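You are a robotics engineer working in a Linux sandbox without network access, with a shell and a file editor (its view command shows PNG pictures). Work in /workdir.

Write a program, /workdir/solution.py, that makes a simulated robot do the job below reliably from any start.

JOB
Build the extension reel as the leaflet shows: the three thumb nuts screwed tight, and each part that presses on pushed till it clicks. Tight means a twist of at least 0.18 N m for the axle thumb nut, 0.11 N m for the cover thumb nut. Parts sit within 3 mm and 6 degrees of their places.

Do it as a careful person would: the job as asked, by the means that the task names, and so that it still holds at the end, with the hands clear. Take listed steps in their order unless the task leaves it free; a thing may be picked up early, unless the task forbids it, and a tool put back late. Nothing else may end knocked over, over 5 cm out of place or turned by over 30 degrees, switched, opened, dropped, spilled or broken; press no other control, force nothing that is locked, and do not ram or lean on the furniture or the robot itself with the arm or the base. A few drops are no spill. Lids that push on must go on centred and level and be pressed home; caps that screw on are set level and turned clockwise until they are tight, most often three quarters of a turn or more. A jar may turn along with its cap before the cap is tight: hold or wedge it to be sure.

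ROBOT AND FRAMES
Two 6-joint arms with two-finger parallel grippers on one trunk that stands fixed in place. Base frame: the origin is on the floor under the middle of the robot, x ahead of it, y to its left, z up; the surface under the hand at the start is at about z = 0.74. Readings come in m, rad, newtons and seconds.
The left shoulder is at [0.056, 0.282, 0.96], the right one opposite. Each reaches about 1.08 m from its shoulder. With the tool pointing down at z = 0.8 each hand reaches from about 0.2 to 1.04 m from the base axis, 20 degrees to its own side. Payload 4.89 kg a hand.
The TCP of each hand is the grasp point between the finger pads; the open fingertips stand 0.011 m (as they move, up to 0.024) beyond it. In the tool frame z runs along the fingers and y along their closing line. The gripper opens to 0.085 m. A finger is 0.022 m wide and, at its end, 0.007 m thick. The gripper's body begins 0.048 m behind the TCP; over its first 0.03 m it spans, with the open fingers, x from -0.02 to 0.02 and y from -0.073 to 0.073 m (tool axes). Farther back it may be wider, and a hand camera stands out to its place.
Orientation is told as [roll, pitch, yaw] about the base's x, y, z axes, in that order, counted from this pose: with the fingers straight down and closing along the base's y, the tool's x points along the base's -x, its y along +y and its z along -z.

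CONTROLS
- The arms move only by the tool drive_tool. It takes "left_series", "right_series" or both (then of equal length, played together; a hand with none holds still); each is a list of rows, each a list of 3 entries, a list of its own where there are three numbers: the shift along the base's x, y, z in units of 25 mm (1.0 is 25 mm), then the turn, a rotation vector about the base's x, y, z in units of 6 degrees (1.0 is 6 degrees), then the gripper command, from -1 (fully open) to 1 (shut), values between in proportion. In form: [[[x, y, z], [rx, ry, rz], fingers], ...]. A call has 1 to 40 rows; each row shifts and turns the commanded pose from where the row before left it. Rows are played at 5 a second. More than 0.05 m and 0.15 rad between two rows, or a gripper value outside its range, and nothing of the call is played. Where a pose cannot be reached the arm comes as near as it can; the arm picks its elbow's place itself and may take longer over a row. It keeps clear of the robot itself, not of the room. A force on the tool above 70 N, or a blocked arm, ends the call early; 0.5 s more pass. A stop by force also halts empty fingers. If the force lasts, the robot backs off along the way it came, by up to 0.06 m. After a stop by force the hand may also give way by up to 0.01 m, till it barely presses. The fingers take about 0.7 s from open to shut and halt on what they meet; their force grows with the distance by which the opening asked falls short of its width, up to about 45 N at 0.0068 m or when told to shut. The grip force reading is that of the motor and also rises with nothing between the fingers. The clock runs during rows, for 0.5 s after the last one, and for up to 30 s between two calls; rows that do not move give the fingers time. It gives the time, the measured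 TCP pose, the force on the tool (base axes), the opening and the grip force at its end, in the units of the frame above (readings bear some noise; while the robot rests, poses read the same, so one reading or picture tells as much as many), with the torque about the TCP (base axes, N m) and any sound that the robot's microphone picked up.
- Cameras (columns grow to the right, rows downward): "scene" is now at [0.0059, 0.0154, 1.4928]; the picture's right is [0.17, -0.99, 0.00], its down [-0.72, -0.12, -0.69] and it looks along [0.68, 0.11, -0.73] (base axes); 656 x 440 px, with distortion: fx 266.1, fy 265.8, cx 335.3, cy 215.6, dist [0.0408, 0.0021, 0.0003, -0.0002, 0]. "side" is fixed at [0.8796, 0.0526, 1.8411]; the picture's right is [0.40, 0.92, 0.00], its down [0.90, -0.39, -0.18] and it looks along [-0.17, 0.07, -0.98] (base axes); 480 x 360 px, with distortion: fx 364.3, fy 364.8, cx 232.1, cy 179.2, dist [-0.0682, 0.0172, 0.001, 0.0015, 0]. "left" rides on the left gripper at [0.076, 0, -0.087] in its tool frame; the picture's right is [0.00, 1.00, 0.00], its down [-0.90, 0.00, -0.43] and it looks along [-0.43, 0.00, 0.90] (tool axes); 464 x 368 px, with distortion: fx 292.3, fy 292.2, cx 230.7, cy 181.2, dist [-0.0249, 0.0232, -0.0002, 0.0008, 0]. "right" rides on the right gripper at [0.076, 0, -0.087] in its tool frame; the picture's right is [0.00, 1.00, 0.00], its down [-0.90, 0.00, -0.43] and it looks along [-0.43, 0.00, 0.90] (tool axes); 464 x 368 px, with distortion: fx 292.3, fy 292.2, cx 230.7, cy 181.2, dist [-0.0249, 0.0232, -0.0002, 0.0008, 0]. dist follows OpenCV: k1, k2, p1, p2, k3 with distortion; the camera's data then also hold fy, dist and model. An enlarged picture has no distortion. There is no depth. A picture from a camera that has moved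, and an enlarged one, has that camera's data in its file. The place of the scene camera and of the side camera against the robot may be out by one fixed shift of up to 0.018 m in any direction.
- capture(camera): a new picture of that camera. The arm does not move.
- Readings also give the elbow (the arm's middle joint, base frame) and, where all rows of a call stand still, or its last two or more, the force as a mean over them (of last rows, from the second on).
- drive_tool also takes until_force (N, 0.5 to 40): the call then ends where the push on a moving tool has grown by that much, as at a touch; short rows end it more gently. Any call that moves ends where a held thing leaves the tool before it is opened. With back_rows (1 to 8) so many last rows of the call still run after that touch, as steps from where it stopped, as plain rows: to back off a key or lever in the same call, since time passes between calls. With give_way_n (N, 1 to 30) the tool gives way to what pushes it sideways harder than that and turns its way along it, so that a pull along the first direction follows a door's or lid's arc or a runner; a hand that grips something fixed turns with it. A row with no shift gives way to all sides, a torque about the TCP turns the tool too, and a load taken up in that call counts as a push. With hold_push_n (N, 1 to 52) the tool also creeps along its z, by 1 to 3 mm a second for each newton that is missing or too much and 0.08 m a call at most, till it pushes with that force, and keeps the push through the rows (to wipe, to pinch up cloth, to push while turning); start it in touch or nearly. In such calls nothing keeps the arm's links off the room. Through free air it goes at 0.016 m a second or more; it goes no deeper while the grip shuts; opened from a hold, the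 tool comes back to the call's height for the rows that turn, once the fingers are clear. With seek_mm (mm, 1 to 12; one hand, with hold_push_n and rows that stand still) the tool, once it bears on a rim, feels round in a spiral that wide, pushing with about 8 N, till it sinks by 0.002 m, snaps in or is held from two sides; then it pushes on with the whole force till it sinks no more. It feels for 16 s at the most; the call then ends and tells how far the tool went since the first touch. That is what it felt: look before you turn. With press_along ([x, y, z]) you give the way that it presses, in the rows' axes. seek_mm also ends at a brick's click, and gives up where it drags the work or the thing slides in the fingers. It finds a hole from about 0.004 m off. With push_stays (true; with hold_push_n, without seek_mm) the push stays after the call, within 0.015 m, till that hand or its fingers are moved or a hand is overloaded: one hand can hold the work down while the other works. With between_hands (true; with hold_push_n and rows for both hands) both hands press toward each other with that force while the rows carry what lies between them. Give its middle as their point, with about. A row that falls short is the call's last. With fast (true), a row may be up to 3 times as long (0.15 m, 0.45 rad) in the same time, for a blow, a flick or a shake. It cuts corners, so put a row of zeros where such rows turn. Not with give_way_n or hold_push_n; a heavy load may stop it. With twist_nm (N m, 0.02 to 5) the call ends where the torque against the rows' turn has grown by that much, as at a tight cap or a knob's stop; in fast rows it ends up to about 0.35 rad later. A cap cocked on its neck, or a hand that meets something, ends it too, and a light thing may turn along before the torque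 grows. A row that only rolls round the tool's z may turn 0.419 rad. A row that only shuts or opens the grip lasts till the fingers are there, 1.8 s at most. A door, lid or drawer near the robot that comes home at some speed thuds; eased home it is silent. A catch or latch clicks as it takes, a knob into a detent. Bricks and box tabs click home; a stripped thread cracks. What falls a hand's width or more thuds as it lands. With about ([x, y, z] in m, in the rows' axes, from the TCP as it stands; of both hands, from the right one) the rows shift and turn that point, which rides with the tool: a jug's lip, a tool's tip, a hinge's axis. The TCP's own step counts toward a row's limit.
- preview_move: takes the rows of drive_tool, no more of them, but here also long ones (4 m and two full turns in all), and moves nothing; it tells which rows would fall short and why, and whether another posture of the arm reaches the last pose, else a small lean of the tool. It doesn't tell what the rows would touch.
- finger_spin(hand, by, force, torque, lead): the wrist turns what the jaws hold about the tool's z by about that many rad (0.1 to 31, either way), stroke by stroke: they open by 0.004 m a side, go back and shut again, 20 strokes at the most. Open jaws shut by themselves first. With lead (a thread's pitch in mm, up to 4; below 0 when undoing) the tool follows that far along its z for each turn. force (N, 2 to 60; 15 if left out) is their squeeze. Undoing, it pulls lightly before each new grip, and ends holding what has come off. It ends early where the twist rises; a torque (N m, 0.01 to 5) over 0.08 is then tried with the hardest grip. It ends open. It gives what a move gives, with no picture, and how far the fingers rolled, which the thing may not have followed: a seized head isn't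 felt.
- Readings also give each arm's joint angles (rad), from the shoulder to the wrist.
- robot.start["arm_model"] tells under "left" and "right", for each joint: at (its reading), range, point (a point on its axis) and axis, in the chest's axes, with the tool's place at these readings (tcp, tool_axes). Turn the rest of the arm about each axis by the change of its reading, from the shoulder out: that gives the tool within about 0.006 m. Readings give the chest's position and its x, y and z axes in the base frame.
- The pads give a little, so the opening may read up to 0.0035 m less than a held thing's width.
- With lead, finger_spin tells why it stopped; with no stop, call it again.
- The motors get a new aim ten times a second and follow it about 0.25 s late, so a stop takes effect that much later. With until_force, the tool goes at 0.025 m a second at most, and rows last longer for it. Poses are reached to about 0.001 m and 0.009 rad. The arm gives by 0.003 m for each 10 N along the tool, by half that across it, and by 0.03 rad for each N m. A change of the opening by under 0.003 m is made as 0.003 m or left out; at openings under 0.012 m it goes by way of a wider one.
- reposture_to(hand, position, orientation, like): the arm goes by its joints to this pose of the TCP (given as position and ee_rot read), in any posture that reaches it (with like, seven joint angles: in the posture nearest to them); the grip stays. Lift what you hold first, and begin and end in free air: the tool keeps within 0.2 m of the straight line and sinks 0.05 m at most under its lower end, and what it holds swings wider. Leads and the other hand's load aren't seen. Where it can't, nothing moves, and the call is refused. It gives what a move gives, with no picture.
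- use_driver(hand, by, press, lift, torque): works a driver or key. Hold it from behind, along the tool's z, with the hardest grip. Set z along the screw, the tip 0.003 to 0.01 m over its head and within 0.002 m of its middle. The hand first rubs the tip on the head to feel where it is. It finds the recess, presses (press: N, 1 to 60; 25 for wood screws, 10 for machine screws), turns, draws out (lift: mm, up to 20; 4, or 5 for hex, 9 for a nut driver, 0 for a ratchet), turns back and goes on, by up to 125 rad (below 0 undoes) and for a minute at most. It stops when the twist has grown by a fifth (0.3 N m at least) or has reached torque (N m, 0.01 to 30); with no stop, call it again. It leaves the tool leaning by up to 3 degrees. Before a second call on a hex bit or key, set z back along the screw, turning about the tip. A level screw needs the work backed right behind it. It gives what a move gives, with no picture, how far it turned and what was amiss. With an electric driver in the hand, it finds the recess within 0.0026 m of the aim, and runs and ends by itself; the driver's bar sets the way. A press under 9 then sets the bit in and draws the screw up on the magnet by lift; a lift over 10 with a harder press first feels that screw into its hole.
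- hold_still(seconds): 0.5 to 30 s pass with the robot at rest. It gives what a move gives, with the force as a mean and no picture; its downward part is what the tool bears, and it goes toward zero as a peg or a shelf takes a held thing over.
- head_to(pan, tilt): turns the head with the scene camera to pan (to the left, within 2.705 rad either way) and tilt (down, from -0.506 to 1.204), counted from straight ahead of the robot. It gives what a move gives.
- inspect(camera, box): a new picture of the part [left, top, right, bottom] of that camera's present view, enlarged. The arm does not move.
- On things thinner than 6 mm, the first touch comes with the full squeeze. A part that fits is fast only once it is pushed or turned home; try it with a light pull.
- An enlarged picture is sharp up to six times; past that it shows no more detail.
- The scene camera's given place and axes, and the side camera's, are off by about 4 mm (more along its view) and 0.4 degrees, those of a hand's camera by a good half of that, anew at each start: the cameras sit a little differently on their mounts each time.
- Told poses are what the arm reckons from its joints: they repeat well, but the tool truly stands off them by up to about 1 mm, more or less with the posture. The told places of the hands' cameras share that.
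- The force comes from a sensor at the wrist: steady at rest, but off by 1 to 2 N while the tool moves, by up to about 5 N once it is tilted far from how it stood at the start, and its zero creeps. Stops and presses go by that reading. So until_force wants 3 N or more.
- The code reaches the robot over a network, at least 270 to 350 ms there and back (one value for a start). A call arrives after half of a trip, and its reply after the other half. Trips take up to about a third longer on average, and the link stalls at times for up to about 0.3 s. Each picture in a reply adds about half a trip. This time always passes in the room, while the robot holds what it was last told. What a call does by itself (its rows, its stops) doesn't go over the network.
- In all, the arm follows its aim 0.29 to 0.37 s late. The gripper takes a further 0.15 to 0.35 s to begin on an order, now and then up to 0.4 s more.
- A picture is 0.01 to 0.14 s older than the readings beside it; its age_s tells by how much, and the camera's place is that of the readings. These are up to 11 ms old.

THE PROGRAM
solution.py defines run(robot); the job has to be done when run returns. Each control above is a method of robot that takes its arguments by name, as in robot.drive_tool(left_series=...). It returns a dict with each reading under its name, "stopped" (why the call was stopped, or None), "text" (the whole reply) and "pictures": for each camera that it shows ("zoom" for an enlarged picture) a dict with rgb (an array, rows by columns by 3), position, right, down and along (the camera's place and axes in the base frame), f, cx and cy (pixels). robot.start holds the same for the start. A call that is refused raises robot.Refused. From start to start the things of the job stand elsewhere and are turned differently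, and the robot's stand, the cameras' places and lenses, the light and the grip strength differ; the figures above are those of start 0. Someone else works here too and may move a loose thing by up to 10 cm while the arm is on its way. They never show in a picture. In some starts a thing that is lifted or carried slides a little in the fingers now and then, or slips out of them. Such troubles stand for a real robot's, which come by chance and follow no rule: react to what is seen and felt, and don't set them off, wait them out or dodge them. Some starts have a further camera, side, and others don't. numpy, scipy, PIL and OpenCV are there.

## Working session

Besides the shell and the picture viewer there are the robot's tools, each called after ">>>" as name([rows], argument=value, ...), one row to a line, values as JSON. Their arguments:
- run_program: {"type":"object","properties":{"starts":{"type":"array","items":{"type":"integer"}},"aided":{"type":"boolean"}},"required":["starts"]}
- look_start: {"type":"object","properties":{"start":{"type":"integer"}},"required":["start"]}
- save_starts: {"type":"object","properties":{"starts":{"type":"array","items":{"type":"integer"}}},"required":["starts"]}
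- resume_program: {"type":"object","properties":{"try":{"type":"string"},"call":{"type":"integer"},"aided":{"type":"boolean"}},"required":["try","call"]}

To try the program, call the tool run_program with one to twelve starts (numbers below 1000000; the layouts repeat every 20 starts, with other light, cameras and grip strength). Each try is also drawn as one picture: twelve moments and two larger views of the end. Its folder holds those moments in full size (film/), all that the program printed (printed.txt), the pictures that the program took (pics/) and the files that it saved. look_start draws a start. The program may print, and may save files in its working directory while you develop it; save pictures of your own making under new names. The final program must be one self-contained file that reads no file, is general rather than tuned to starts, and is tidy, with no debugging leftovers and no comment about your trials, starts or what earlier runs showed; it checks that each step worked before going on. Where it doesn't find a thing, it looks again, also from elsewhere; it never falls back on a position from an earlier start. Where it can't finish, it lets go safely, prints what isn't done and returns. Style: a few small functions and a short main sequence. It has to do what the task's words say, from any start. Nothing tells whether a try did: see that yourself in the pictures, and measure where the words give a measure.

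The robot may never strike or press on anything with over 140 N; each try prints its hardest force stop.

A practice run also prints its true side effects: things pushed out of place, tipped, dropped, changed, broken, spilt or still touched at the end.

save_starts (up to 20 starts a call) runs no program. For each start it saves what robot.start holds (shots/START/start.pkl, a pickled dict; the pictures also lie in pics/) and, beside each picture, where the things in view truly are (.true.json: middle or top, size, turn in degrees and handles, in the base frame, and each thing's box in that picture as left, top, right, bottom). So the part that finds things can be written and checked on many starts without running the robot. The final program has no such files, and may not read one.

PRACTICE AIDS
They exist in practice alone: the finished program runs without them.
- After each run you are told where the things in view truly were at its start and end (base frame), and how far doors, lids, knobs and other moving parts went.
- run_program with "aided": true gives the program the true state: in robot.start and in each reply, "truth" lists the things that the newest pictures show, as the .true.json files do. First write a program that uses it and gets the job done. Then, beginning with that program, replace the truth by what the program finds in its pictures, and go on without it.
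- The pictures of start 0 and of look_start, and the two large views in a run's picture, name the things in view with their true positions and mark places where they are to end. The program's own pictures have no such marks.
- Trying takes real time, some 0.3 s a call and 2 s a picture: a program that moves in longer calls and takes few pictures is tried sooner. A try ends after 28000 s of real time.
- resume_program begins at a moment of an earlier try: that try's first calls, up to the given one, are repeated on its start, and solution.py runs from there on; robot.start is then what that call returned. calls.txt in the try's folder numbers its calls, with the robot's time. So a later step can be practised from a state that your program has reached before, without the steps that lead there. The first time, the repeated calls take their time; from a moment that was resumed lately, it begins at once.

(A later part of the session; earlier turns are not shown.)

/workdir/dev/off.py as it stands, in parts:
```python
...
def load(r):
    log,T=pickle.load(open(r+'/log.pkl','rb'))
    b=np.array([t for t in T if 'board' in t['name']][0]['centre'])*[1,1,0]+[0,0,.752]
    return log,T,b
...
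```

```bash
cd /workdir/dev && cat p9_work.py devlib.py exp5.py build.py
```

```text
# ---------------------------------------------------------------- carrying

HANDLE = "carrying handle"
LAST = [0] # DEV
MEETING = pose([0.56, 0, 0.95], turn(Y * 0.7))


def free_spots(bench, name, near):
    """A few places on the board with room for the part, near a point and in easy reach of an arm that can fit it."""
    board, terrain, seats = bench.places["board"], bench.terrain(name), turned_alike(name, bench.seat(name))
    arms = [arm for arm in bench.arms if any(np.isfinite(target_costs(arm, terrain, name, seats, grips, width, True)).any()
                                             for width, grips, _ in grips_on(name))]
    points = moved(board, np.mgrid[-0.115:0.116:0.023, -0.36:0.361:0.02, :1].reshape(3, -1).T)
    crowded = [terrain.height(points, round((shape_of(name).radius + room) / CELL)) > board[2, 3] + 3 * MM for room in (0.01, 0.03, 0.05)]
    hands = np.array([pose(point + 0.08 * Z, DOWN) for point in points])
    reached = np.any([posture(arm.side, hands)[0][:, 2] > 0.65 for arm in arms or bench.arms], axis=0)
    costs = np.tensordot([9, 0.6, 0.2], crowded, 1) + 2 * ~reached + np.linalg.norm(points - near, axis=1)
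    spots = []
    for _ in range(3):
        spots.append(points[costs.argmin()])
        costs += 1.0 * (np.linalg.norm(points - spots[-1], axis=1) < 0.08)
    return spots


def resting_on(name, spot, rotation):
    """The pose in which a part, so turned, rests with its middle over the spot."""
    shape = shape_of(name)
    return pose(spot - rotation @ shape.middle * [1, 1, 0] - Z * (shape.points @ rotation[2]).min(), rotation)


def standing_on(name, spots):
    return np.array([resting_on(name, spot, turn(Z * yaw)) for spot in spots for yaw in np.radians(np.arange(0, 360, 22.5))])


def giving_move(arm, terrain, p):
    """The grip on the lying handle from which the other hand can take it upright."""
    side, moves = MIRROR[arm.side][1, 1], []
    for width, grips, costs in end_grips_on(HANDLE):
        for flip in turned_alike(HANDLE, pose()):
            turned = flip @ grips
            suits = (turned[:, 1, 3] * side > 0) & (turned[:, 1, 0] * side > 0.5) & (turned[:, 0, 2] > 0.9) & (turned[:, 1, 2] * side < 0.01)
            for start in turned_alike(HANDLE, p):
                totals = hand_costs(arm, terrain, start @ turned[suits], width) + costs[suits] + 2 * turned[suits, 1, 2] * side
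                moves += [Move(total, arm, width, grip, start, MEETING) for total, grip in zip(totals, turned[suits]) if np.isfinite(total)]
    return min(moves, key=lambda move: move.cost, default=None)


def plan(bench, name, arms):
    """The next move toward a part's seat: onto it, else upright onto the board, else laid down anew."""
    p, terrain, ways = bench.places[name], bench.terrain(name), grips_on(name)
    seats = turned_alike(name, bench.seat(name))
    stuck = np.linalg.norm(difference(p, seats[0])[:2]) < 0.015
    if tilt_of(p) < 40 and not stuck and (move := best_move(arms, terrain, name, p, seats, True, ways)):
        return move, "seat"
    if name == HANDLE and (moves := [move for arm in arms if (move := giving_move(arm, terrain, p))]):
        return min(moves, key=lambda move: move.cost), "hand over"
    spots = free_spots(bench, name, p[:3, 3])
    if move := best_move(arms, terrain, name, p, standing_on(name, spots), False, ways):
        return move, "stand"
    lying = [turned_alike(name, resting_on(name, spots[0], turn(Z * yaw) @ FACES["broad"])) for yaw in np.radians([120, 150, 180, 210, 240])]
    if move := best_move(arms, terrain, name, p, np.vstack(lying), False, ways + end_grips_on(name)):
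        return move, "lay"
    raise Trouble(f"the {name} cannot be gripped where it lies")


def close_on(bench, arm, name, p, width):
    """Shuts the fingers on a part at pose p."""
    arm.fingers(width - 8 * MM)
    note('grip', name, width * 1e3, arm.width * 1e3, arm.read('finger_force'), arm.read('contact_force')) # DEV
    if abs(arm.width - width) > 4 * MM:
        arm.fingers(width + SLACK)
        raise Trouble(f"the fingers missed the {name}")
    arm.load, arm.held = name, inverse(arm.hand) @ p
    bench.places.pop(name, None)


def take(bench, name, move):
    """Grips a part and lifts it."""
    arm, shape, hand = move.arm, shape_of(name), move.start @ move.grip
    out = unit(Z - hand[:3, 1] * hand[2, 1])
    arm.opening = move.width + SLACK
    arm.travel(bench.terrain(), shifted(hand, 0.055 * out))
    views = [arm.look(moved(move.start, shape.middle), shape.radius + 0.01)]
    bench.screen(views, name, move.start)
    p = refine(shape, move.start, views, freedom((1, 1, 0.05), 0.01))
    note('pregrasp', difference(p, move.start)[:3] * 1e3, support(shape, p, views)) # DEV
    if support(shape, p, views)[0] < 0.35:
        raise Trouble(f"the {name} is not where it was")
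    arm.shift(hand[:3, 3] + 0.035 * out - arm.hand[:3, 3])
    if arm.feel(hand[:3, 3] - arm.hand[:3, 3], 5, 5 * MM) and np.linalg.norm(hand[:3, 3] - arm.hand[:3, 3]) > 2.5 * MM:
        raise Trouble(f"the fingers met something on their way to the {name}")
    close_on(bench, arm, name, move.start, move.width)
    arm.shift(0.05 * out)


def check_hold(bench, arm, width):
    """Looks at the part in the fingers and notes how it sits there now."""
    name, shape = arm.load, shape_of(arm.load)
    if arm.width < width - 5 * MM:
        arm.load = None
        raise Trouble(f"the {name} slipped out of the fingers")
    views = [arm.look(moved(arm.hand @ arm.held, shape.middle), shape.radius + 0.008)]
    before = arm.hand @ arm.held
    sight = turn_onto(Z, unit(moved(before, shape.middle) - views[0].camera[:3, 3]))
    p = refine(shape, before, views, freedom((1, 1, 0.1), 1, sight))
    if support(shape, p, views)[0] < 0.5 or np.linalg.norm(difference(p, before)[:3] @ arm.hand[:3, [0, 2]]) > 1 * MM:
        swings = [turn(arm.hand[:3, 1] * angle) @ before[:3, :3] for angle in np.radians(np.arange(-40, 41, 5))]
        tries = [p, guess(shape, swings, moved(before, shape.middle), views, 6 * MM, 6 * MM)]
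        tries = [refine(shape, q, views, freedom((4, 1, 4), (1, 8, 2), arm.hand[:3, :3]), (2, 1.2, 0.7, 0.7, 0.4, 0.25)) for q in tries]
        p = max(tries, key=lambda q: support(shape, q, views)[1])
        note('SLID') # DEV
    d = difference(inverse(arm.hand) @ p, arm.held) # DEV
    note('hold', d[:3] * 1e3, np.degrees(d[3:]), support(shape, p, views), arm.width * 1e3) # DEV
    snap(views[0], [(shape, p)], 'hold') # DEV
    if support(shape, p, views)[0] < 0.4:
        raise Trouble(f"the {name} does not sit in the fingers as it should")
    arm.held = inverse(arm.hand) @ p


def bring_over(bench, arm, width, target):
    """Brings the part in the fingers to a pose in the air."""
    for _ in range(2):
        if not np.isfinite(posture(arm.side, target @ inverse(arm.held))[0]).all():
            raise Trouble(f"the {arm.load} cannot be brought to its place in this grip")
        arm.travel(bench.terrain(), target @ inverse(arm.held))
        check_hold(bench, arm, width)
        if np.linalg.norm(difference(arm.hand @ arm.held, target)[:3]) < 2 * MM:
            return


def release(bench, arm):
    """Opens the fingers a little and draws them off the part."""
    hand = arm.hand
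    bench.places[arm.load], arm.load = hand @ arm.held, None
    arm.fingers(arm.width + SLACK)
    arm.shift(0.05 * unit(Z - hand[:3, 1] * hand[2, 1]), 0.01)


def set_down(bench, arm, width, target):
    bring_over(bench, arm, width, shifted(target, 0.035 * Z))
    arm.move(shifted(target, 0.015 * Z) @ inverse(arm.held))
    arm.feel(-0.021 * Z, 3, 2 * MM)
    note('set down', difference(arm.hand @ arm.held, target)[:3] * 1e3) # DEV
    if (arm.hand @ arm.held)[2, 3] > target[2, 3] + 6 * MM:
        raise Trouble(f"something is in the way of the {arm.load}")
    release(bench, arm)


def press(arm, forces):
    """Pushes ever harder till it clicks."""
    for force in forces:
        if not arm.clicked:
            arm.push(force)
            note('  press', force, arm.hand[2, 3] * 1e3, arm.read('contact_force'), arm.clicked) # DEV


def insert(bench, arm, width, seat):
    """Brings the part in the fingers into its place, as far as it goes without much force."""
    name, part = arm.load, PARTS[arm.load]
    seat = min(turned_alike(name, bench.seat(name)), key=lambda p: np.linalg.norm(difference(p, seat)[3:]))

    def height():
        if arm.reading is not LAST[0]: LAST[0] = arm.reading; note('  at', difference(arm.hand @ arm.held, seat)[:3] * 1e3, arm.read('contact_force')) # DEV
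        return ((arm.hand @ arm.held)[2, 3] - seat[2, 3]) / MM

    bring_over(bench, arm, width, shifted(seat, (part.entry + 25) * MM * Z))
    ready = shifted(seat, (part.entry + 5) * MM * Z) @ inverse(arm.held)
    arm.move(ready)
    arm.settle(ready)
    arm.clicked = False
    arm.feel(-(part.entry + 8) * MM * Z, 4, 2 * MM)
    if height() > part.entry - 2.5:
        arm.push(12, 3, seek_mm=3)
    if height() > part.entry - 2:
        raise Trouble(f"the {name} does not go into its place")
    if height() < -2.2:
        raise Trouble(f"the place for the {name} is not where it was")
    if part.finish == "press":
        press(arm, (8, 12, 16, 20))
        height()
    elif part.finish == "lay" and height() > 1.5:
        arm.push(20)
        height()
    bench.fitted.append(name)
    release(bench, arm)


def hand_over(bench, giver, width):
    """Passes the handle to the other hand, which gets it by its sides and seats it, or else stands it up."""
    taker = bench.arms[giver is bench.arms[0]]
    side = MIRROR[taker.side][1, 1]
    (across, grips, costs), = grips_on(HANDLE)
    grips, costs = np.vstack([flip @ grips for flip in turned_alike(HANDLE, pose())]), np.tile(costs, 2)
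    suits = (grips[:, 1, 3] * side > 8 * MM) & (grips[:, 1, 0] * side > 0.5) & (grips[:, 1, 2] * side < -0.3)
    for put, targets in ((insert, turned_alike(HANDLE, bench.seat(HANDLE))),
                         (set_down, standing_on(HANDLE, free_spots(bench, HANDLE, MEETING[:3, 3])))):
        totals = target_costs(taker, bench.terrain(), HANDLE, targets, grips[suits], across, put is insert) + costs[suits, None]
        if np.isfinite(totals).any():
            break
    grip, target = np.unravel_index(totals.argmin(), totals.shape)
    bring_over(bench, giver, width, MEETING)
    p, shape = giver.hand @ giver.held, shape_of(HANDLE)
    hand = p @ grips[suits][grip]
    note('handover', totals.min(), grips[suits][grip][:3, 2:].T, inverse(giver.held)[:3, 2:].T) # DEV
    taker.opening = across + 3 * SLACK
    taker.travel(bench.terrain(), hand @ pose(-0.15 * Z))
    taker.move(hand @ pose(-0.06 * Z))
    views = [taker.look(moved(p, shape.middle), 0.07)]
    q = refine(shape, refine(shape, p, views, freedom(2, 1), (2,), 5 * MM), views, freedom(1.5, 1))
    note('taker sees', difference(q, p)[:3] * 1e3, np.degrees(difference(q, p)[3:]), support(shape, q, views)) # DEV
    snap(views[0], [(shape, q)], 'taker') # DEV
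    p = q
    if taker.feel((p @ grips[suits][grip])[:3, 3] - taker.hand[:3, 3], 6, 5 * MM):
        raise Trouble("the hands met")
    close_on(bench, taker, HANDLE, p, across)
    giver.load = None
    giver.fingers(width + 2 * SLACK)
    giver.shift(-0.1 * giver.hand[:3, 2])
    bench.use(taker)
    put(bench, taker, across, targets[target])


def bring(bench, name):
    """Takes a part one move nearer to its seat."""
    move, kind = plan(bench, name, bench.arms)
    if kind in ("seat", "hand over"):
        bench.measure_seat(move.arm if kind == "seat" else bench.arms[move.arm is bench.arms[0]], name)
    bench.measure(move.arm, name)
    move, now = plan(bench, name, [move.arm])
    note('PLAN', name, move.arm.side, kind, now, move.cost, 'lean', 180 - tilt_of(move.grip), 'pick', 180 - tilt_of(move.start @ move.grip), 'tips', moved(move.grip, [0, 0, fingertip(move.width)]) * 1e3) # DEV
    if now != kind:
        return
    take(bench, name, move)
    if kind == "hand over":
        hand_over(bench, move.arm, move.width)
    else:
        (insert if kind == "seat" else set_down)(bench, move.arm, move.width, move.target)


def let_go(bench, arm):
    """Gets a hand clear after a mishap; what it holds is put down on the board as it hangs."""
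    if arm.load and arm.width > arm.opening + 3 * MM:
        name, p = arm.load, arm.hand @ arm.held
        target = resting_on(name, free_spots(bench, name, p[:3, 3])[0], p[:3, :3])
        arm.shift(0.04 * Z)
        with contextlib.suppress(Trouble):
            arm.travel(bench.terrain(), shifted(target, 0.05 * Z) @ inverse(arm.held))
        arm.feel((target[2, 3] - 0.015 - (arm.hand @ arm.held)[2, 3]) * Z, 4)
        release(bench, arm)
    elif np.linalg.norm(difference(arm.hand, arm.home)[:3]) > 0.02:
        arm.load = None
        arm.fingers(arm.width + SLACK / 2)
        arm.shift(0.05 * Z)


# ---------------------------------------------------------------- making fast

def sits(bench, name, height):
    """Looks whether a part is in its place, at most so high (mm) above its seat."""
    bench.measure(bench.active, name)
    seat = bench.seat(name)
    bench.places[name] = min(turned_alike(name, bench.places[name]), key=lambda p: np.linalg.norm(difference(p, seat)[3:]))
    off = difference(bench.places[name], seat)
    note('standing', name, off[:3] * 1e3, np.degrees(off[3:])) # DEV
    turned = np.linalg.norm(off[3:5 if PARTS[name].alike == ROUND else 6])
    return np.linalg.norm(off[:2]) < 3 * MM and -2.5 < off[2] / MM < height and turned < np.radians(6)


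def hover(bench, name, height, width, turns, roll=0.0):
    """Brings a hand, pointing down, 0.04 m over the pose in which its fingertips are at a height on a part's axis.

    Of so many turns about that axis it takes one that is free and has the wrist near a roll."""
    p, terrain = levelled(bench.places[name]), bench.terrain()
    stances = np.array([p @ pose(Z * (height + fingertip(width)), turn(Z * 2 * np.pi * k / turns) @ DOWN) for k in range(turns)])
    above, options = stances + pose(0.04 * Z) - pose(), []
    for arm in bench.arms:
        angles, room = posture(arm.side, above)[0], bench.terrain(name).clearance(arm.side, stances, width)
        costs = 0.2 * np.abs(angles[:, 5] - roll) + 3 * (0.6 - angles[:, 2]).clip(0) + 100 * (3 * MM - room).clip(0) + (arm is not bench.active)
        options += [(cost, arm, goal) for cost, goal in zip(costs, above) if np.isfinite(cost)]
    if not options:
        raise Trouble(f"the {name} is out of reach")
    _, arm, goal = min(options, key=lambda option: option[0])
    bench.use(arm)
    arm.opening = width and width + SLACK
    arm.travel(terrain, goal)
    arm.settle(goal)
    return arm


def come_down(arm, name):
    """Lowers a hovering hand around a part."""
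    level = arm.hand[2, 3] - 0.04
    if arm.feel(-0.04 * Z, 5, 5 * MM) and arm.hand[2, 3] > level + 2.5 * MM:
        raise Trouble(f"the fingers met something on their way to the {name}")


def press_home(bench, name):
    """Presses on a part with the fingertips, which pass on both sides of the cutout's pin; tells whether they bore on it."""
    top, gap = (22 * MM, 2 * MM) if name == "thermal cutout" else (shape_of(name).points[:, 2].max(), 0)
    arm = hover(bench, name, top, gap, 2 if gap else 4)
    arm.clicked = False
    arm.shift(-0.03 * Z)
    touched = arm.feel(-0.015 * Z, 4, 2 * MM)
    if touched:
        press(arm, (15, 20, 25, 30, 35, 40, 45, 52))
    arm.shift(0.05 * Z)
    return touched


def screw_tight(bench, name):
    """Runs a nut down its thread, then tightens it while pressing the reel onto the board; tells whether it is tight."""
    part = PARTS[name]
    arm = hover(bench, name, part.zone[0] * MM, part.widths[1] * MM, ROUND, 2.0)
    come_down(arm, name)
    for _ in range(6):
        arm.reading = bench.robot.finger_spin(hand=arm.side, by=31, force=15, torque=0.07, lead=part.pitch)
        note('spun', difference(arm.hand, bench.seat(name))[:3] * 1e3, arm.width * 1e3) # DEV
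        if "twist" in arm.reading["text"]:
            break
    arm.opening = arm.width
    arm.play([np.r_[0, 0, 0, 0, 0, 0.4]] * int(max(0, (1.5 - posture(arm.side, arm.hand)[0][0, 5]) / 0.4)) + [REST])
    zero, twist = arm.read("wrist_torque")[2], 0.0
    arm.fingers(0)
    note('  shut', arm.width * 1e3, arm.read('contact_force'), arm.read('wrist_torque'), zero) # DEV
    arm.push(10, 3)
    for _ in range(20):
        arm.play([np.r_[0, 0, 0, 0, 0, -0.02]] * 2, hold_push_n=10)
        twist = arm.read("wrist_torque")[2] - zero
        note('  twist', np.degrees(yaw_of(arm.hand @ pose(rotation=DOWN))), twist, arm.hand[2, 3] * 1e3, arm.read('contact_force')) # DEV
        if twist > 1.7 * part.twist:
            break
    arm.fingers(part.widths[1] * MM + SLACK)
    arm.shift(0.05 * Z)
    bench.places[name] = bench.seat(name)
    bench.find_reel(arm)
    return twist > 1.7 * part.twist


def align_drum(bench):
    """Turns the drum in the shell till it stands as the leaflet shows."""
    bench.find_reel(bench.active)
    name = bench.rotor()
    part = PARTS[name]
    period = 2 * np.pi / part.alike
    angle = (yaw_of(inverse(bench.places[name]) @ bench.places["shell"]) + period / 2) % period - period / 2
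    note('ALIGN', name, np.degrees(angle)) # DEV
    if abs(angle) < np.radians(2.5):
        return True
    arm = hover(bench, name, (part.zone[0] + 2) * MM, part.widths[1] * MM, 4 // part.alike, angle / 2)
    come_down(arm, name)
    arm.fingers(part.widths[1] * MM - 2 * MM)
    count = int(abs(angle) / 0.06) + 1
    arm.play([np.r_[0, 0, 0, Z * angle / count]] * count + [REST] * 2)
    arm.fingers(part.widths[1] * MM + SLACK)
    arm.shift(0.05 * Z)
    return False


def fit(bench, name):
    """Does the next thing that a part needs; tells whether it is in its place and fast now."""
    part = PARTS[name]
    if name not in bench.fitted:
        if name not in bench.places:
            bench.search(name)
        bring(bench, name)
        return False
    keep(bench, name + ' in')  # DEV
    fast = part.finish == "lay" or (part.finish == "press" and bench.active.clicked)
    if not sits(bench, name, 2 if part.finish == "lay" else part.entry - 2):
        bench.fitted.remove(name)
        return False
    return fast or ((screw_tight if part.finish == "screw" else press_home)(bench, name) and sits(bench, name, 1.8))


def persist(bench, step, *arguments):
    """Repeats a step till it reports success, starting afresh after each mishap."""
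    for _ in range(8):
        try:
            if step(bench, *arguments):
                return
        except Trouble as trouble:
            print(f"Trying again: {trouble}.")
            note('TROUBLE', trouble) # DEV
            for arm in bench.arms:
                let_go(bench, arm)
    raise Trouble("it did not work in eight attempts")


import pickle, time, re
np.set_printoptions(precision=2, suppress=True, linewidth=250)
LOG = open('notes.txt', 'w')
class Rec:
    """dev: counts calls, keeps truth and zoom pictures"""
    def __init__(s, robot): s._r = robot; s.start = robot.start; s.n = 0; s.t = 0; s.log = []; s.truth = robot.start.get('truth'); Rec.me = s; s.fix()
    def fix(s):
        if STATE:
            s.n = STATE_N
            s.start = dict(s.start, pictures={c: s.capture(camera=c)['pictures'][c] for c in ('left', 'right', 'scene')})
    def __getattr__(s, n):
        f = getattr(s._r, n)
        if not callable(f) or n == 'Refused': return f
        def g(**k):
            s.n += 1
            r = f(**k); s.t = r.get('time_s', s.t); s.last = r
            if n == 'inspect' and r.get('heard'): LOG.write('SOUND %s\n' % r['heard'])
            if n == 'inspect': s.truth = r.get('truth')
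            elif r.get('stopped') or n not in ('drive_tool', 'capture') or 'hold_push_n' in k or re.search('sound|heard|click|thud|crack', r['text']):
                LOG.write('   [%d %s] %s\n' % (s.n, n, ' | '.join(l for l in r['text'].split('\n') if not re.match(r'(left|right)_|chest|head|time_s', l)))); LOG.flush()
            return r
        return g
def note(*a):
    def f(x):
        if isinstance(x, tuple): return '(' + ' '.join(map(f, x)) + ')'
        if isinstance(x, (float, np.floating)): return '%.2f' % x
        return str(x)
    LOG.write('%d %.0fs ' % (Rec.me.n, Rec.me.t) + ' '.join(map(f, a)) + '\n'); LOG.flush()
def keep(bench, tag):
    pickle.dump((bench.places, [(a.mount, a.skew, a.opening) for a in bench.arms], bench.active and bench.active.side, bench.fitted), open('state_%d.pkl' % Rec.me.n, 'wb')); note('KEPT', tag)
def restore(bench, blob):
    import base64
    bench.places, arms, side, bench.fitted = pickle.loads(base64.b64decode(blob))
    for a, (a.mount, a.skew, a.opening) in zip(bench.arms, arms):
        if a.side == side: bench.active = a
SHOTS = []
def snap(view, items, tag=''):
    im = np.clip(view.image * 1.3, 0, 255).astype(np.uint8)
    for sh, p in items:
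        for x, y in view.outline(sh, p, 6)[1]: im[int(round(y)), int(round(x))] = (255, 255, 0)
    cv2.putText(im, '%d %s' % (Rec.me.n, tag), (4, 14), 0, 0.45, (0, 255, 0))
    cv2.imwrite('s_%04d_%03d.jpg' % (Rec.me.n, len(SHOTS)), im[:, :, ::-1]); SHOTS.append(0)

def run(robot):
    import traceback
    robot = Rec(robot); bench = Bench(robot); t0 = time.time()
    if STATE: restore(bench, STATE)
    else:
        for arm in bench.arms: arm.move(arm.home)
        bench.find_shell(); views = []
        for arm in bench.arms:
            bench.calibrate(arm); views += bench.overview(arm)
        bench.find_room(views); bench.find_parts(views); keep(bench, 'found')
    def step(*a):
        try: persist(bench, *a)
        except Exception:
            print('FAILED', a[1:]); note('FAILED', a[1:], traceback.format_exc()[-900:])
            for arm in bench.arms: let_go(bench, arm)
    for name in PARTS:
        if name not in bench.fitted[:-1]:
            if name in ("drum cover", "thermal cutout") and name not in bench.fitted: step(align_drum)
            if PARTS[name].base in bench.fitted: step(fit, name); keep(bench, name); note('real', time.time() - t0)
    step(align_drum)
    bench.use(None)
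import sys,glob,re,base64
# build.py final | build.py MAIN [state.pkl]
src=''.join(open(f).read() for f in sorted(glob.glob('/workdir/dev/p[1-9]_*.py')))
if sys.argv[1]=='final': src=''.join(l for l in src.splitlines(True) if '# DEV' not in l)
else:
    src+=open('/workdir/dev/devlib.py').read()
    src+='\nSTATE=%r\n'%(base64.b64encode(open(sys.argv[2],'rb').read()) if len(sys.argv)>2 else None)
    src+='STATE_N=%s\n'%(re.findall(r'state_(\d+)',sys.argv[2])[0] if len(sys.argv)>2 else 0)
    if sys.argv[1]!='dev': src+=''.join(open('/workdir/dev/'+m+'.py').read() for m in sys.argv[1].split('+'))
open('/workdir/solution.py','w').write(src); compile(src,'solution.py','exec'); print(len(src.splitlines()),'lines')
```

```bash
cd /workdir/dev; cat ts.py; cat off.py; cat q.sh n.sh; ls ../runs | tail -12
```

```text
"""recognition test set: python3 ts.py [patchfile]"""
import sys; sys.path.insert(0,'/workdir/dev')
from off import *
from multiprocessing import Pool
def truth(n):
    out=[]
    for f in glob.glob('/workdir/shots/%d/pics/*.true.json'%(n%20)):
        out+=[t for t in json.load(open(f))['things'] if not any(np.allclose(t['centre'],o['centre'],atol=.003) for o in out)]
    return out
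def cases():
    out=[]
    for r in sorted(glob.glob('/workdir/runs/01[46]_start*')):
        run=os.path.basename(r); T=truth(int(run.split('start')[1])); seen=set()
        by=[t for t in T if 'board' in t['name']][0]['centre'][1]
        for l in open(r+'/notes.txt'):
            if 'KEPT found' in l: break
            m=re.match(r'(\d+) \d+s identify (.*?) \[(.*?)\]',l)
            if not m or m[1] in seen: continue
            seen.add(m[1]); spot=np.array(m[3].split(),float); first=m[2]
            kin=[k for k in kin_of(first) if not k.endswith('2')]
            if PARTS[first].tint==ORANGE: kin=[first]
            for k in kin:
                near=[t for t in T if t['name']==k.rstrip(' 12') and np.linalg.norm((t['centre']-spot)[:2])<0.012+0.4*shape_of(k).radius]
                far=not [t for t in T if t['name']==k.rstrip(' 12') and np.linalg.norm((t['centre']-spot)[:2])<0.1]
                if near or (far and (k==first or int(m[1])%2)): out.append((run,int(m[1]),k,spot,'left' if spot[1]>by else 'right',near[0] if near else None))
    out.append(('016_start46',485,'cover thumb nut 1',np.array([.96,-.19,.75]),'right',dict(centre=[.962,-.193,.75],tilt=90)))
    return out
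def one(c):
    run,call,n,spot,side,t=c; sh=shape_of(n); t0=time.time()
    views=[pic(run,k,side) for k in before(run,call)]
    p=recognise(n,views,spot,0.01+0.4*sh.radius); s=support(sh,p,views)
    err=np.linalg.norm(moved(p,sh.middle)-t['centre'])*1e3 if t else None
    return c,p,float(s[0]),float(s[1]),err,time.time()-t0
if __name__=='__main__':
    for f in sys.argv[1:]: exec(open(f).read() if f.endswith('.py') else f)
    R=Pool(2).map(one,cases(),4); pickle.dump(R,open('/tmp/ts.pkl','wb'))
    ok=lambda r: r[4]<(4 if shape_of(r[0][2]).radius<.08 else 9) and abs(tilt_of(r[1])-r[0][5]['tilt'])<6
    pos=[r for r in R if r[0][5]]; neg=[r for r in R if not r[0][5]]
    print(len(pos),'pos',len(neg),'neg; %.1fs each; wrong:'%np.mean([r[5] for r in R]),[(r[0][0][-2:],r[0][1],r[0][2][-6:],round(r[4]),round(tilt_of(r[1])),r[0][5]['tilt'],round(r[2],2)) for r in pos if not ok(r)])
    f=lambda r:'%s/%d %s %.2f %d'%(r[0][0][-2:],r[0][1],r[0][2][-6:],r[2],r[3])
    print('low share',[f(r) for r in sorted(filter(ok,pos),key=lambda r:r[2])[:5]],'median %.2f'%np.median([r[2] for r in pos]))
    print('neg share',[f(r) for r in sorted(neg,key=lambda r:-r[2])[:5]])
import pickle,sys,time,glob
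sys.path.insert(0,'/workdir/dev')
from show import sheet
exec(''.join(open(f).read() for f in sorted(glob.glob('/workdir/dev/p[1-9]_*.py'))))
np.set_printoptions(precision=2,suppress=True,linewidth=200)
RUNS=sorted(glob.glob('/workdir/runs/00[67]_start*'),key=lambda r:r[-2:])
def load(r):
    log,T=pickle.load(open(r+'/log.pkl','rb'))
    b=np.array([t for t in T if 'board' in t['name']][0]['centre'])*[1,1,0]+[0,0,.752]
    return log,T,b
def mk(l,mount=np.eye(4),width=.085):
    p=dict(l['pic']); p['rgb']=cv2.imdecode(p['png'],1); v=View(p,mount); v.rgb=p['rgb']
    if l['side']!='scene':
        v.hand=v.told@inverse(CAMERA); v.screens=[faces_of(moved(v.hand,b)) for b in gripper_boxes(width)[:6]]
    return v
def draw(v,items,im=None,z=1):
    im=(v.rgb if im is None else im).copy()
    if z!=1: im=cv2.resize(im,None,fx=z,fy=z,interpolation=cv2.INTER_CUBIC)
    for sh,p in items:
        for x,y in v.outline(sh,p,4)[1]: im[int(round((y+.5)*z-.5)),int(round((x+.5)*z-.5))]=(255,255,0) 
    return im

def note(*a): pass
def snap(*a): pass
def keep(*a): pass

import json,os,re,functools
@functools.cache
def picmap(run):
    r=glob.glob('/workdir/runs/'+run+'*')[0]
    calls=[int(l.split()[0]) for l in open(r+'/calls.txt') if 'inspect' in l]
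    fs=sorted(glob.glob(r+'/pics/*zoom.json'),key=lambda f:int(os.path.basename(f).split('_')[0]))
    return dict(zip(calls[-len(fs):],fs))
def state(run,call):
    r=glob.glob('/workdir/runs/'+run+'*')[0]
    ns=sorted(int(re.findall(r'_(\d+)\.pkl',f)[0]) for f in glob.glob(r+'/state_*.pkl'))
    return pickle.load(open(r+'/state_%d.pkl'%max([n for n in ns if n<=call] or ns[:1]),'rb'))
def pic(run,call,side=None,width=.085):
    f=picmap(run)[call]; d=json.load(open(f)); d['rgb']=cv2.imread(f[:-4]+'png')[:,:,::-1].copy()
    v=View(d,state(run,call)[1][side=='right'][0] if side else np.eye(4)); v.rgb=d['rgb']; v.hand=v.told@inverse(CAMERA)
    v.screens=v.fingers=[faces_of(moved(v.hand,b)) for b in gripper_boxes(width)[:6]]; return v
def before(run,call,n=2): return [c for c in picmap(run) if c<=call][-n:]
def bench_at(run,call):
    class R: start=pickle.load(open('/workdir/shots/2/start.pkl','rb'))
    b=Bench(R); b.places,arms,side,b.fitted=state(run,call); return b
#!/bin/bash
# q.sh RUN lo hi [width]: notes between two call numbers, repeats folded
/workdir/dev/n.sh $1 ${4:-170} | awk -v lo=$2 -v hi=$3 '{n=$1; gsub(/\[/,"",n); if (n+0>0) cur=n+0; if (cur>=lo && cur<=hi) print}' | grep -v '^ *File\|^ *try: pers\|~~~~\|raise Trouble\|^<run_path\|^$\| real \|FORCE$\|drive_tool\] *$' | awk '{k=$0; sub(/^[0-9]+ [0-9]+s /,"",k); if (k!=p) print; p=k}' | sed 's/  */ /g'
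#!/bin/bash
cat /workdir/runs/$1*/notes.txt | sed 's/[a-z]* joints allow a turn[^]]*\]//; s/; the commanded pose now lies.*//; s/: the force on the tool changed by as much as was asked/ FORCE/' | grep -v '^ *\[[0-9]* drive_tool\] *$' | cut -c1-${2:-260}
014_start22
014_start23
014_start24
015_start22
016_start40
016_start41
016_start43
016_start46
016_start48
016_start50
016_start55
016_start59
```

```bash
cd /workdir && ls; dev/q.sh 016_start43 0 9999 150 | grep -v "follow\|  at \|pregrasp\|grip \|twist\|hold \|press \|cal \|drive_tool\]" | head -130
```

```text
a.png
b.png
c.png
dev
m.png
m2.png
o0.txt
o1.txt
pics
runs
shots
solution.py
start0
tab.py
tab.txt
tab2.py
 [3 head_to] 
4 7s scene [ 0.64 -0.11 0.75] (0.59 174.82)
25 44s touch -0.29 [ 0.1 -0.1 1.3]
26 46s calibrated left [ 643.38 -120.2 750.83] 0.07 (0.66 2824.46) [-0.07 1.67 -0.22 3.48 -0.48 -2.36]
56 96s touch 0.35 [0.2 0.3 0.2]
57 98s calibrated right [ 641.89 -119.34 752.73] -0.09 (0.69 3089.91) [ 0.25 0.41 -3.28 2.58 0.45 2.94]
69 123s identify drum cover [ 0.68 -0.34 0.77] tilt 0.00 (0.77 575.05)
74 138s identify reel drum [0.69 0.1 0.77] tilt 0.00 (0.76 701.78)
79 152s identify carrying handle [ 0.52 -0.54 0.76] tilt 5.33 (0.52 113.80)
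79 152s identify thermal cutout [ 0.52 -0.54 0.76] tilt 24.20 (0.28 8.21)
83 163s identify carrying handle [ 0.55 -0.23 0.77] tilt 93.06 (0.28 18.30)
83 163s identify thermal cutout [ 0.55 -0.23 0.77] tilt 161.52 (0.60 54.96)
87 174s identify carrying handle [ 0.73 -0.22 0.77] tilt 15.36 (0.33 28.64)
91 184s identify carrying handle [ 0.7 -0.47 0.77] tilt 21.31 (0.31 26.25)
95 194s identify carrying handle [ 0.46 -0.54 0.76] tilt 0.00 (0.34 40.67)
100 210s identify socket module [0.54 0.07 0.77] tilt 0.00 (0.85 386.01)
104 221s identify bearing bush [0.68 0.24 0.77] tilt 12.80 (0.35 85.46)
104 221s identify axle washer [0.68 0.24 0.77] tilt 0.00 (0.91 237.76)
108 231s identify bearing bush [0.51 0.18 0.76] tilt 0.00 (0.81 436.95)
113 247s identify carrying handle [ 0.61 -0.5 0.76] tilt 21.63 (0.47 129.02)
122 270s identify axle thumb nut [0.54 0.31 0.75] tilt 0.00 (0.70 195.33)
127 285s identify cover thumb nut 1 [ 0.5 -0.48 0.76] tilt 0.00 (0.72 273.42)
131 295s identify cover thumb nut 2 [ 0.53 -0.27 0.76] tilt 0.00 (0.80 239.35)
135 306s identify reset button [ 0.85 -0.53 0.75] tilt 0.00 (0.87 134.53)
140 322s identify lead guide [0.51 0.26 0.76] tilt 89.45 (0.67 210.57)
140 322s KEPT found
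149 349s measure bearing bush right [-1.25 1. 2.1 ] tilt 0.00 (0.76 491.21)
149 349s PLAN bearing bush right seat seat 0.86 lean 11.25 pick 11.25 tips [-1.5 0. 7.5]
161 377s at [ 0.32 -0.13 0.72] [-0.6 0.7 1.7]
163 381s KEPT bearing bush in
169 390s measure bearing bush right [ 0.01 0.27 -0.79] tilt 0.00 (0.82 513.82)
169 390s standing bearing bush [ 0.34 0.14 -0.06] [ 0. 0. -2.16]
169 390s KEPT bearing bush
177 412s measure reel drum right [-1.5 1.13 1.59] tilt 0.00 (0.79 963.44)
177 412s PLAN reel drum right seat seat 0.36 lean 0.00 pick 0.00 tips [0. 0. 7.]
189 437s at [ 0.06 0.35 21.92] [-0.4 -0.4 1.4]
190 441s at [ 0.42 0.21 -0.19] [-0.8 0. 1.7]
192 445s KEPT reel drum in
198 456s measure reel drum right [-0.28 0.17 0.32] tilt 0.00 (0.79 855.14)
198 456s standing reel drum [0.13 0.38 0.13] [0.01 0. 0.1 ]
198 456s KEPT reel drum
207 482s measure axle washer left [ 0.05 -0.12 -0.12] tilt 0.00 (0.91 382.42)
207 482s PLAN axle washer left seat seat 1.23 lean 0.00 pick 0.00 tips [ 0. 0. -1.5]
217 505s at [ 0.32 -0.36 0.3 ] [ 0.4 -0.2 0.6]
219 508s KEPT axle washer in
225 515s measure axle washer left [-0.41 0.28 -0.25] tilt 0.00 (0.87 329.24)
225 515s standing axle washer [-0.08 -0.07 0.05] [ 0.01 -0. 0.2 ]
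225 515s KEPT axle washer
234 541s find_again shell [-1.95 0.71 1.64] -0.12 (0.62 436.21)
238 550s find_again reel drum [ 0.45 -0.03 0.46] -0.11 (0.80 1101.88)
246 574s measure axle thumb nut right [-1.5 0.89 2.33] tilt 0.00 (0.72 292.61)
246 574s PLAN axle thumb nut right seat seat 0.22 lean 0.00 pick 0.00 tips [0. 0. 3.]
258 600s at [ 0.12 -0.21 7.8 ] [ 0.5 -0.4 1. ]
260 604s KEPT axle thumb nut in
266 615s measure axle thumb nut right [-0.12 0.26 -0.09] tilt 0.00 (0.70 277.42)
266 615s standing axle thumb nut [0. 0.05 7.71] [ 0.01 -0. -1.21]
 [269 finger_spin] fingers rolled: 16.232 | strokes: 6
269 693s spun [ 0.22 -0.58 35.5 ] 46.40
 [270 finger_spin] fingers rolled: 15.708 | strokes: 6
270 762s spun [ 0.42 -1.18 32.9 ] 45.60
271 803s spun [ 0.52 -1.18 31.7 ] 45.20
273 806s shut 30.80 [0.7 0. 1.3] [0.04 0.11 0.03] 0.02
284 826s find_again shell [ 0.45 -1.02 -0.56] 0.06 (0.60 423.59)
288 835s find_again reel drum [ 0.45 -0.11 0.15] -0.04 (0.80 1053.60)
294 848s measure axle thumb nut right [0.11 0.09 0.15] tilt 0.00 (0.74 305.13)
294 848s standing axle thumb nut [0.11 0.09 0.15] [ 0.01 -0. -1.05]
294 848s KEPT axle thumb nut
306 872s identify carrying handle [ 0.52 -0.54 0.76] tilt 6.74 (0.54 122.55)
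310 883s identify carrying handle [ 0.72 -0.22 0.77] tilt 16.73 (0.34 31.42)
314 894s identify carrying handle [ 0.46 -0.54 0.76] tilt 0.00 (0.36 50.10)
318 903s identify carrying handle [ 0.6 -0.49 0.77] tilt 4.06 (0.37 55.39)
322 913s identify carrying handle [ 0.66 -0.24 0.77] tilt 17.12 (0.31 29.31)
336 943s identify carrying handle [ 0.55 -0.22 0.77] tilt 18.92 (0.28 15.41)
340 952s identify carrying handle [ 0.58 -0.27 0.77] tilt 23.51 (0.24 -3.23)
344 961s identify carrying handle [ 0.52 -0.17 0.77] tilt 30.06 (0.39 57.78)
348 971s identify carrying handle [ 0.75 -0.22 0.77] tilt 25.72 (0.38 47.90)
353 986s identify carrying handle [0.56 0.04 0.77] tilt 110.58 (0.18 -22.72)
366 1013s identify carrying handle [ 0.56 -0.24 0.77] tilt 88.53 (0.25 2.55)
370 1022s identify carrying handle [ 0.53 -0.19 0.77] tilt 17.71 (0.31 23.40)
374 1031s identify carrying handle [ 0.59 -0.29 0.77] tilt 18.15 (0.22 -11.11)
378 1041s identify carrying handle [ 0.75 -0.22 0.77] tilt 27.58 (0.37 45.79)
383 1056s identify carrying handle [0.56 0.03 0.77] tilt 112.25 (0.19 -20.59)
396 1082s identify carrying handle [ 0.72 -0.22 0.77] tilt 6.87 (0.31 26.58)
400 1093s identify carrying handle [ 0.53 -0.53 0.76] tilt 3.97 (0.54 124.19)
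404 1103s identify carrying handle [ 0.66 -0.23 0.77] tilt 17.21 (0.24 -1.38)
408 1113s identify carrying handle [ 0.61 -0.49 0.77] tilt 2.72 (0.31 30.20)
412 1123s identify carrying handle [ 0.47 -0.53 0.76] tilt 14.63 (0.32 32.94)
424 1146s identify carrying handle [ 0.53 -0.53 0.76] tilt 4.42 (0.53 120.38)
428 1157s identify carrying handle [ 0.71 -0.22 0.77] tilt 0.00 (0.27 11.86)
432 1166s identify carrying handle [ 0.66 -0.23 0.77] tilt 15.80 (0.25 2.99)
436 1177s identify carrying handle [ 0.47 -0.54 0.76] tilt 0.00 (0.33 36.33)
440 1186s identify carrying handle [ 0.58 -0.5 0.77] tilt 166.30 (0.31 31.72)
454 1215s identify carrying handle [ 0.53 -0.2 0.77] tilt 87.95 (0.30 26.29)
458 1225s identify carrying handle [ 0.74 -0.22 0.77] tilt 17.91 (0.28 11.90)
463 1240s identify carrying handle [ 0.74 -0.02 0.77] tilt 67.04 (0.28 19.14)
467 1250s identify carrying handle [ 0.54 -0.05 0.77] tilt 73.07 (0.29 21.92)
472 1266s identify carrying handle [ 0.51 -0.15 0.77] tilt 10.15 (0.41 61.58)
472 1266s TROUBLE the carrying handle is not to be found
486 1292s identify carrying handle [ 0.52 -0.54 0.76] tilt 4.53 (0.55 127.99)
490 1303s identify carrying handle [ 0.72 -0.22 0.77] tilt 20.64 (0.32 28.21)
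494 1314s identify carrying handle [ 0.46 -0.54 0.76] tilt 0.00 (0.34 38.07)
498 1323s identify carrying handle [ 0.6 -0.49 0.77] tilt 2.48 (0.31 31.03)
502 1333s identify carrying handle [ 0.66 -0.24 0.77] tilt 17.71 (0.30 24.31)
516 1363s identify carrying handle [ 0.55 -0.22 0.77] tilt 20.31 (0.24 -1.22)
520 1372s identify carrying handle [ 0.58 -0.27 0.77] tilt 24.86 (0.25 2.54)
524 1381s identify carrying handle [ 0.52 -0.17 0.77] tilt 30.04 (0.37 51.65)
528 1391s identify carrying handle [ 0.75 -0.22 0.77] tilt 25.85 (0.39 50.06)
533 1406s identify carrying handle [0.56 0.04 0.77] tilt 111.74 (0.23 -5.49)
546 1433s identify carrying handle [ 0.56 -0.24 0.77] tilt 69.77 (0.14 -27.18)
550 1442s identify carrying handle [ 0.53 -0.19 0.77] tilt 175.72 (0.31 30.76)
554 1452s identify carrying handle [ 0.58 -0.3 0.77] tilt 87.98 (0.23 -7.98)
558 1462s identify carrying handle [ 0.75 -0.22 0.77] tilt 27.44 (0.39 49.94)
563 1477s identify carrying handle [0.56 0.03 0.77] tilt 112.44 (0.19 -19.74)
576 1504s identify carrying handle [ 0.72 -0.22 0.77] tilt 21.23 (0.32 28.57)
580 1515s identify carrying handle [ 0.53 -0.53 0.76] tilt 88.99 (0.41 87.84)
584 1526s identify carrying handle [ 0.66 -0.23 0.77] tilt 16.66 (0.25 1.72)
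588 1536s identify carrying handle [ 0.61 -0.49 0.77] tilt 2.23 (0.31 29.46)
592 1546s identify carrying handle [ 0.47 -0.53 0.76] tilt 18.88 (0.32 31.81)
604 1570s identify carrying handle [ 0.52 -0.53 0.76] tilt 0.00 (0.50 108.05)
608 1581s identify carrying handle [ 0.71 -0.22 0.77] tilt 19.99 (0.29 15.63)
612 1592s identify carrying handle [ 0.46 -0.54 0.76] tilt 0.00 (0.33 36.41)
616 1603s identify carrying handle [ 0.66 -0.23 0.77] tilt 14.73 (0.23 -5.92)
620 1614s identify carrying handle [ 0.58 -0.51 0.77] tilt 0.00 (0.35 45.34)
634 1644s identify carrying handle [ 0.53 -0.2 0.77] tilt 79.91 (0.32 30.51)
638 1653s identify carrying handle [ 0.74 -0.22 0.77] tilt 15.18 (0.28 14.30)
643 1669s identify carrying handle [0.56 0.03 0.77] tilt 89.36 (0.20 -17.88)
647 1678s identify carrying handle [ 0.54 -0.05 0.77] tilt 73.17 (0.28 18.39)
651 1688s identify carrying handle [ 0.74 -0.02 0.77] tilt 15.76 (0.27 7.55)
651 1688s TROUBLE the carrying handle is not to be found
666 1718s identify carrying handle [ 0.55 -0.22 0.77] tilt 19.06 (0.25 3.32)
```

View /workdir/start0/pics/000_scene.png

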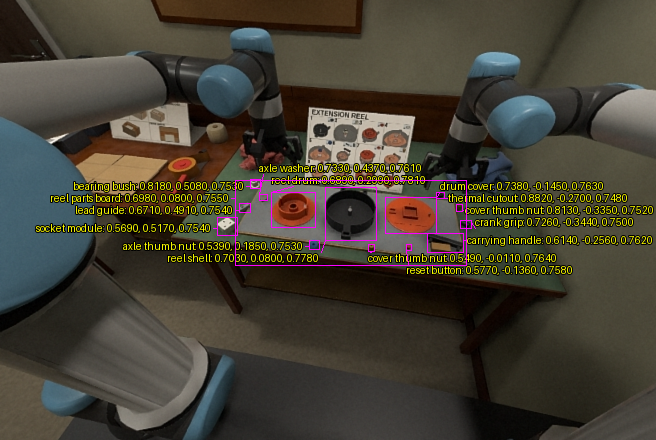

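```bash
cd /workdir && dev/q.sh 016_start43 900 99999 140 | grep -v "follow\|  at \|pregrasp\|grip \|twist\|hold \|press \|cal \|drive_tool\]\|identify carrying\|not to be found\|spun\|finger_spin" | tail -62; python3 - <<'E'
import json,glob
for n in (3,):
    seen=[]
    for f in glob.glob('/workdir/shots/%d/pics/*.true.json'%n):
        for t in json.load(open(f))['things']:
            k=(t['name'],tuple(round(x,3) for x in t['centre']))
            if k not in seen: seen.append(k); print(k,t.get('tilt'))
E
```

```text
1659 4052s PLAN lead guide left seat lay 3.99 lean 146.25 pick 34.35 tips [ 4.5 0. 18. ]
1663 4064s measure lead guide left [ 0.08 -0.52 0.45] tilt 179.15 (0.57 166.93)
1663 4064s PLAN lead guide left lay lay 3.98 lean 146.25 pick 33.90 tips [ 4.5 0. 18. ]
1673 4086s set down [-0.1 -0.37 -2.1 ]
1679 4102s measure lead guide left [-40.3 -0.73 0.43] tilt 89.95 (0.57 196.87)
1679 4102s PLAN lead guide left stand stand 4.56 lean 56.25 pick 33.70 tips [-4.5 0. 27. ]
1689 4126s set down [ 0.53 -0.2 -1.93]
1700 4156s measure lead guide right [-2.21 1.06 1.69] tilt 0.00 (0.66 209.28)
1700 4156s PLAN lead guide right seat seat 0.55 lean 0.00 pick 0.00 tips [-3. 0. 19.5]
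1713 4184s at [0.65 0. 0.45] [-0.7 0.3 2.5]
1717 4193s at [0.88 0.33 0.06] [-5.7 0.5 20.8]
1719 4197s KEPT lead guide in
1725 4208s measure lead guide right [-0.35 -0.69 -0.13] tilt 0.00 (0.66 148.25)
1725 4208s standing lead guide [ 0.53 -0.36 -0.07] [ 0.01 -0. -0.19]
1738 4235s measure lead guide right [-0.32 -0.07 -1.16] tilt 0.00 (0.68 155.04)
1738 4235s standing lead guide [ 0.21 -0.43 -1.23] [ 0.01 -0. 0.04]
1738 4235s KEPT lead guide
1742 4244s find_again shell [ 0.11 -0.09 -0.23] -0.02 (0.57 387.65)
1746 4253s find_again reel drum [ 0.31 -0.28 0.19] -0.18 (0.80 1050.80)
1746 4253s ALIGN reel drum 0.15
1756 4277s measure drum cover right [ 0.05 -0.27 0.22] tilt 0.00 (0.81 858.60)
1756 4277s PLAN drum cover right seat seat 0.12 lean 0.00 pick 0.00 tips [0. 0. 7.5]
1766 4300s at [ 0.37 -0.49 0.24] [-0.2 -0.3 1.7]
1768 4304s KEPT drum cover in
1774 4312s measure drum cover right [-0.03 0.02 -0.02] tilt 0.00 (0.80 826.88)
1774 4312s standing drum cover [ 0.35 -0.47 0.22] [ 0. -0. -0.18]
1774 4312s KEPT drum cover
1782 4334s measure cover thumb nut 1 right [0.26 0.17 0.18] tilt 0.00 (0.69 364.67)
1782 4334s PLAN cover thumb nut 1 right seat seat 0.10 lean 0.00 pick 0.00 tips [ 0. 0. 12.]
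1795 4363s at [ 0.48 -0.06 4.55] [ 0.2 -0.1 2.3]
1797 4366s KEPT cover thumb nut 1 in
1803 4376s measure cover thumb nut 1 right [0.48 0.04 0.72] tilt 0.00 (0.78 435.36)
1803 4376s standing cover thumb nut 1 [ 0.96 -0.01 5.27] [ 0. -0.01 1.88]
1812 4556s shut 19.60 [-0.1 0.8 1.2] [-0.09 -0.02 -0.03] -0.03
1821 4574s find_again shell [-0.01 0.93 0.01] 43.77 (0.67 234.35)
1825 4583s find_again drum cover [-0.14 0.15 -0.26] -2.83 (0.82 995.27)
1831 4596s measure cover thumb nut 1 right [ 0.33 -0.66 0.54] tilt 0.00 (0.80 455.90)
1831 4596s standing cover thumb nut 1 [ 0.33 -0.66 0.54] [ 0. -0.01 -2.39]
1831 4596s KEPT cover thumb nut 1
1831 4596s TROUBLE the cover thumb nut 2 cannot be gripped where it lies
1847 4633s FAILED (cover thumb nut 2) Traceback (most recent call last):
1849 4635s KEPT cover thumb nut 2
1849 4635s TROUBLE the right arm found no free way
1865 4656s FAILED () Traceback (most recent call last):
1867 4659s TROUBLE the thermal cutout cannot be gripped where it lies
1883 4680s FAILED (thermal cutout) Traceback (most recent call last):
1885 4683s KEPT thermal cutout
1885 4683s TROUBLE the right arm found no free way
1901 4720s FAILED (crank grip) Traceback (most recent call last):
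1903 4723s KEPT crank grip
1903 4723s TROUBLE the right arm found no free way
1919 4750s FAILED (socket module) Traceback (most recent call last):
1921 4753s KEPT socket module
1925 4762s find_again shell [ 0.31 -0.44 0.14] 10.08 (0.64 225.22)
1929 4771s find_again drum cover [-0.06 0.09 -0.27] 0.26 (0.82 993.34)
1929 4771s ALIGN drum cover 56.90
1940 4801s find_again shell [ 0.38 -1.18 0.03] 12.34 (0.64 226.17)
1944 4810s find_again drum cover [ 0.01 0.31 -0.17] 56.50 (0.78 957.34)
1944 4810s ALIGN drum cover 12.73
1955 4837s find_again shell [-0.12 0.43 0.16] 0.44 (0.64 225.96)
1959 4846s find_again drum cover [ 0.13 -0.33 -0.05] 12.73 (0.79 968.01)
1959 4846s ALIGN drum cover 0.45
('bearing bush', (0.518, 0.18, 0.765)) 0
('reel drum', (0.693, 0.1, 0.781)) 0
('axle washer', (0.683, 0.237, 0.761)) 0
('drum cover', (0.688, -0.345, 0.763)) 0
('axle thumb nut', (0.543, 0.305, 0.747)) 0
('lead guide', (0.508, 0.259, 0.758)) 90
('cover thumb nut', (0.5, -0.473, 0.764)) 0
('cover thumb nut', (0.528, -0.265, 0.764)) 0
('thermal cutout', (0.61, -0.499, 0.76)) 90
('reset button', (0.856, -0.53, 0.746)) 0
('socket module', (0.542, 0.073, 0.766)) 0
('crank grip', (0.695, -0.468, 0.763)) 86
('carrying handle', (0.52, -0.532, 0.753)) 102
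('reel shell', (0.653, -0.12, 0.778)) 0
('reel parts board', (0.648, -0.12, 0.755)) 0
```

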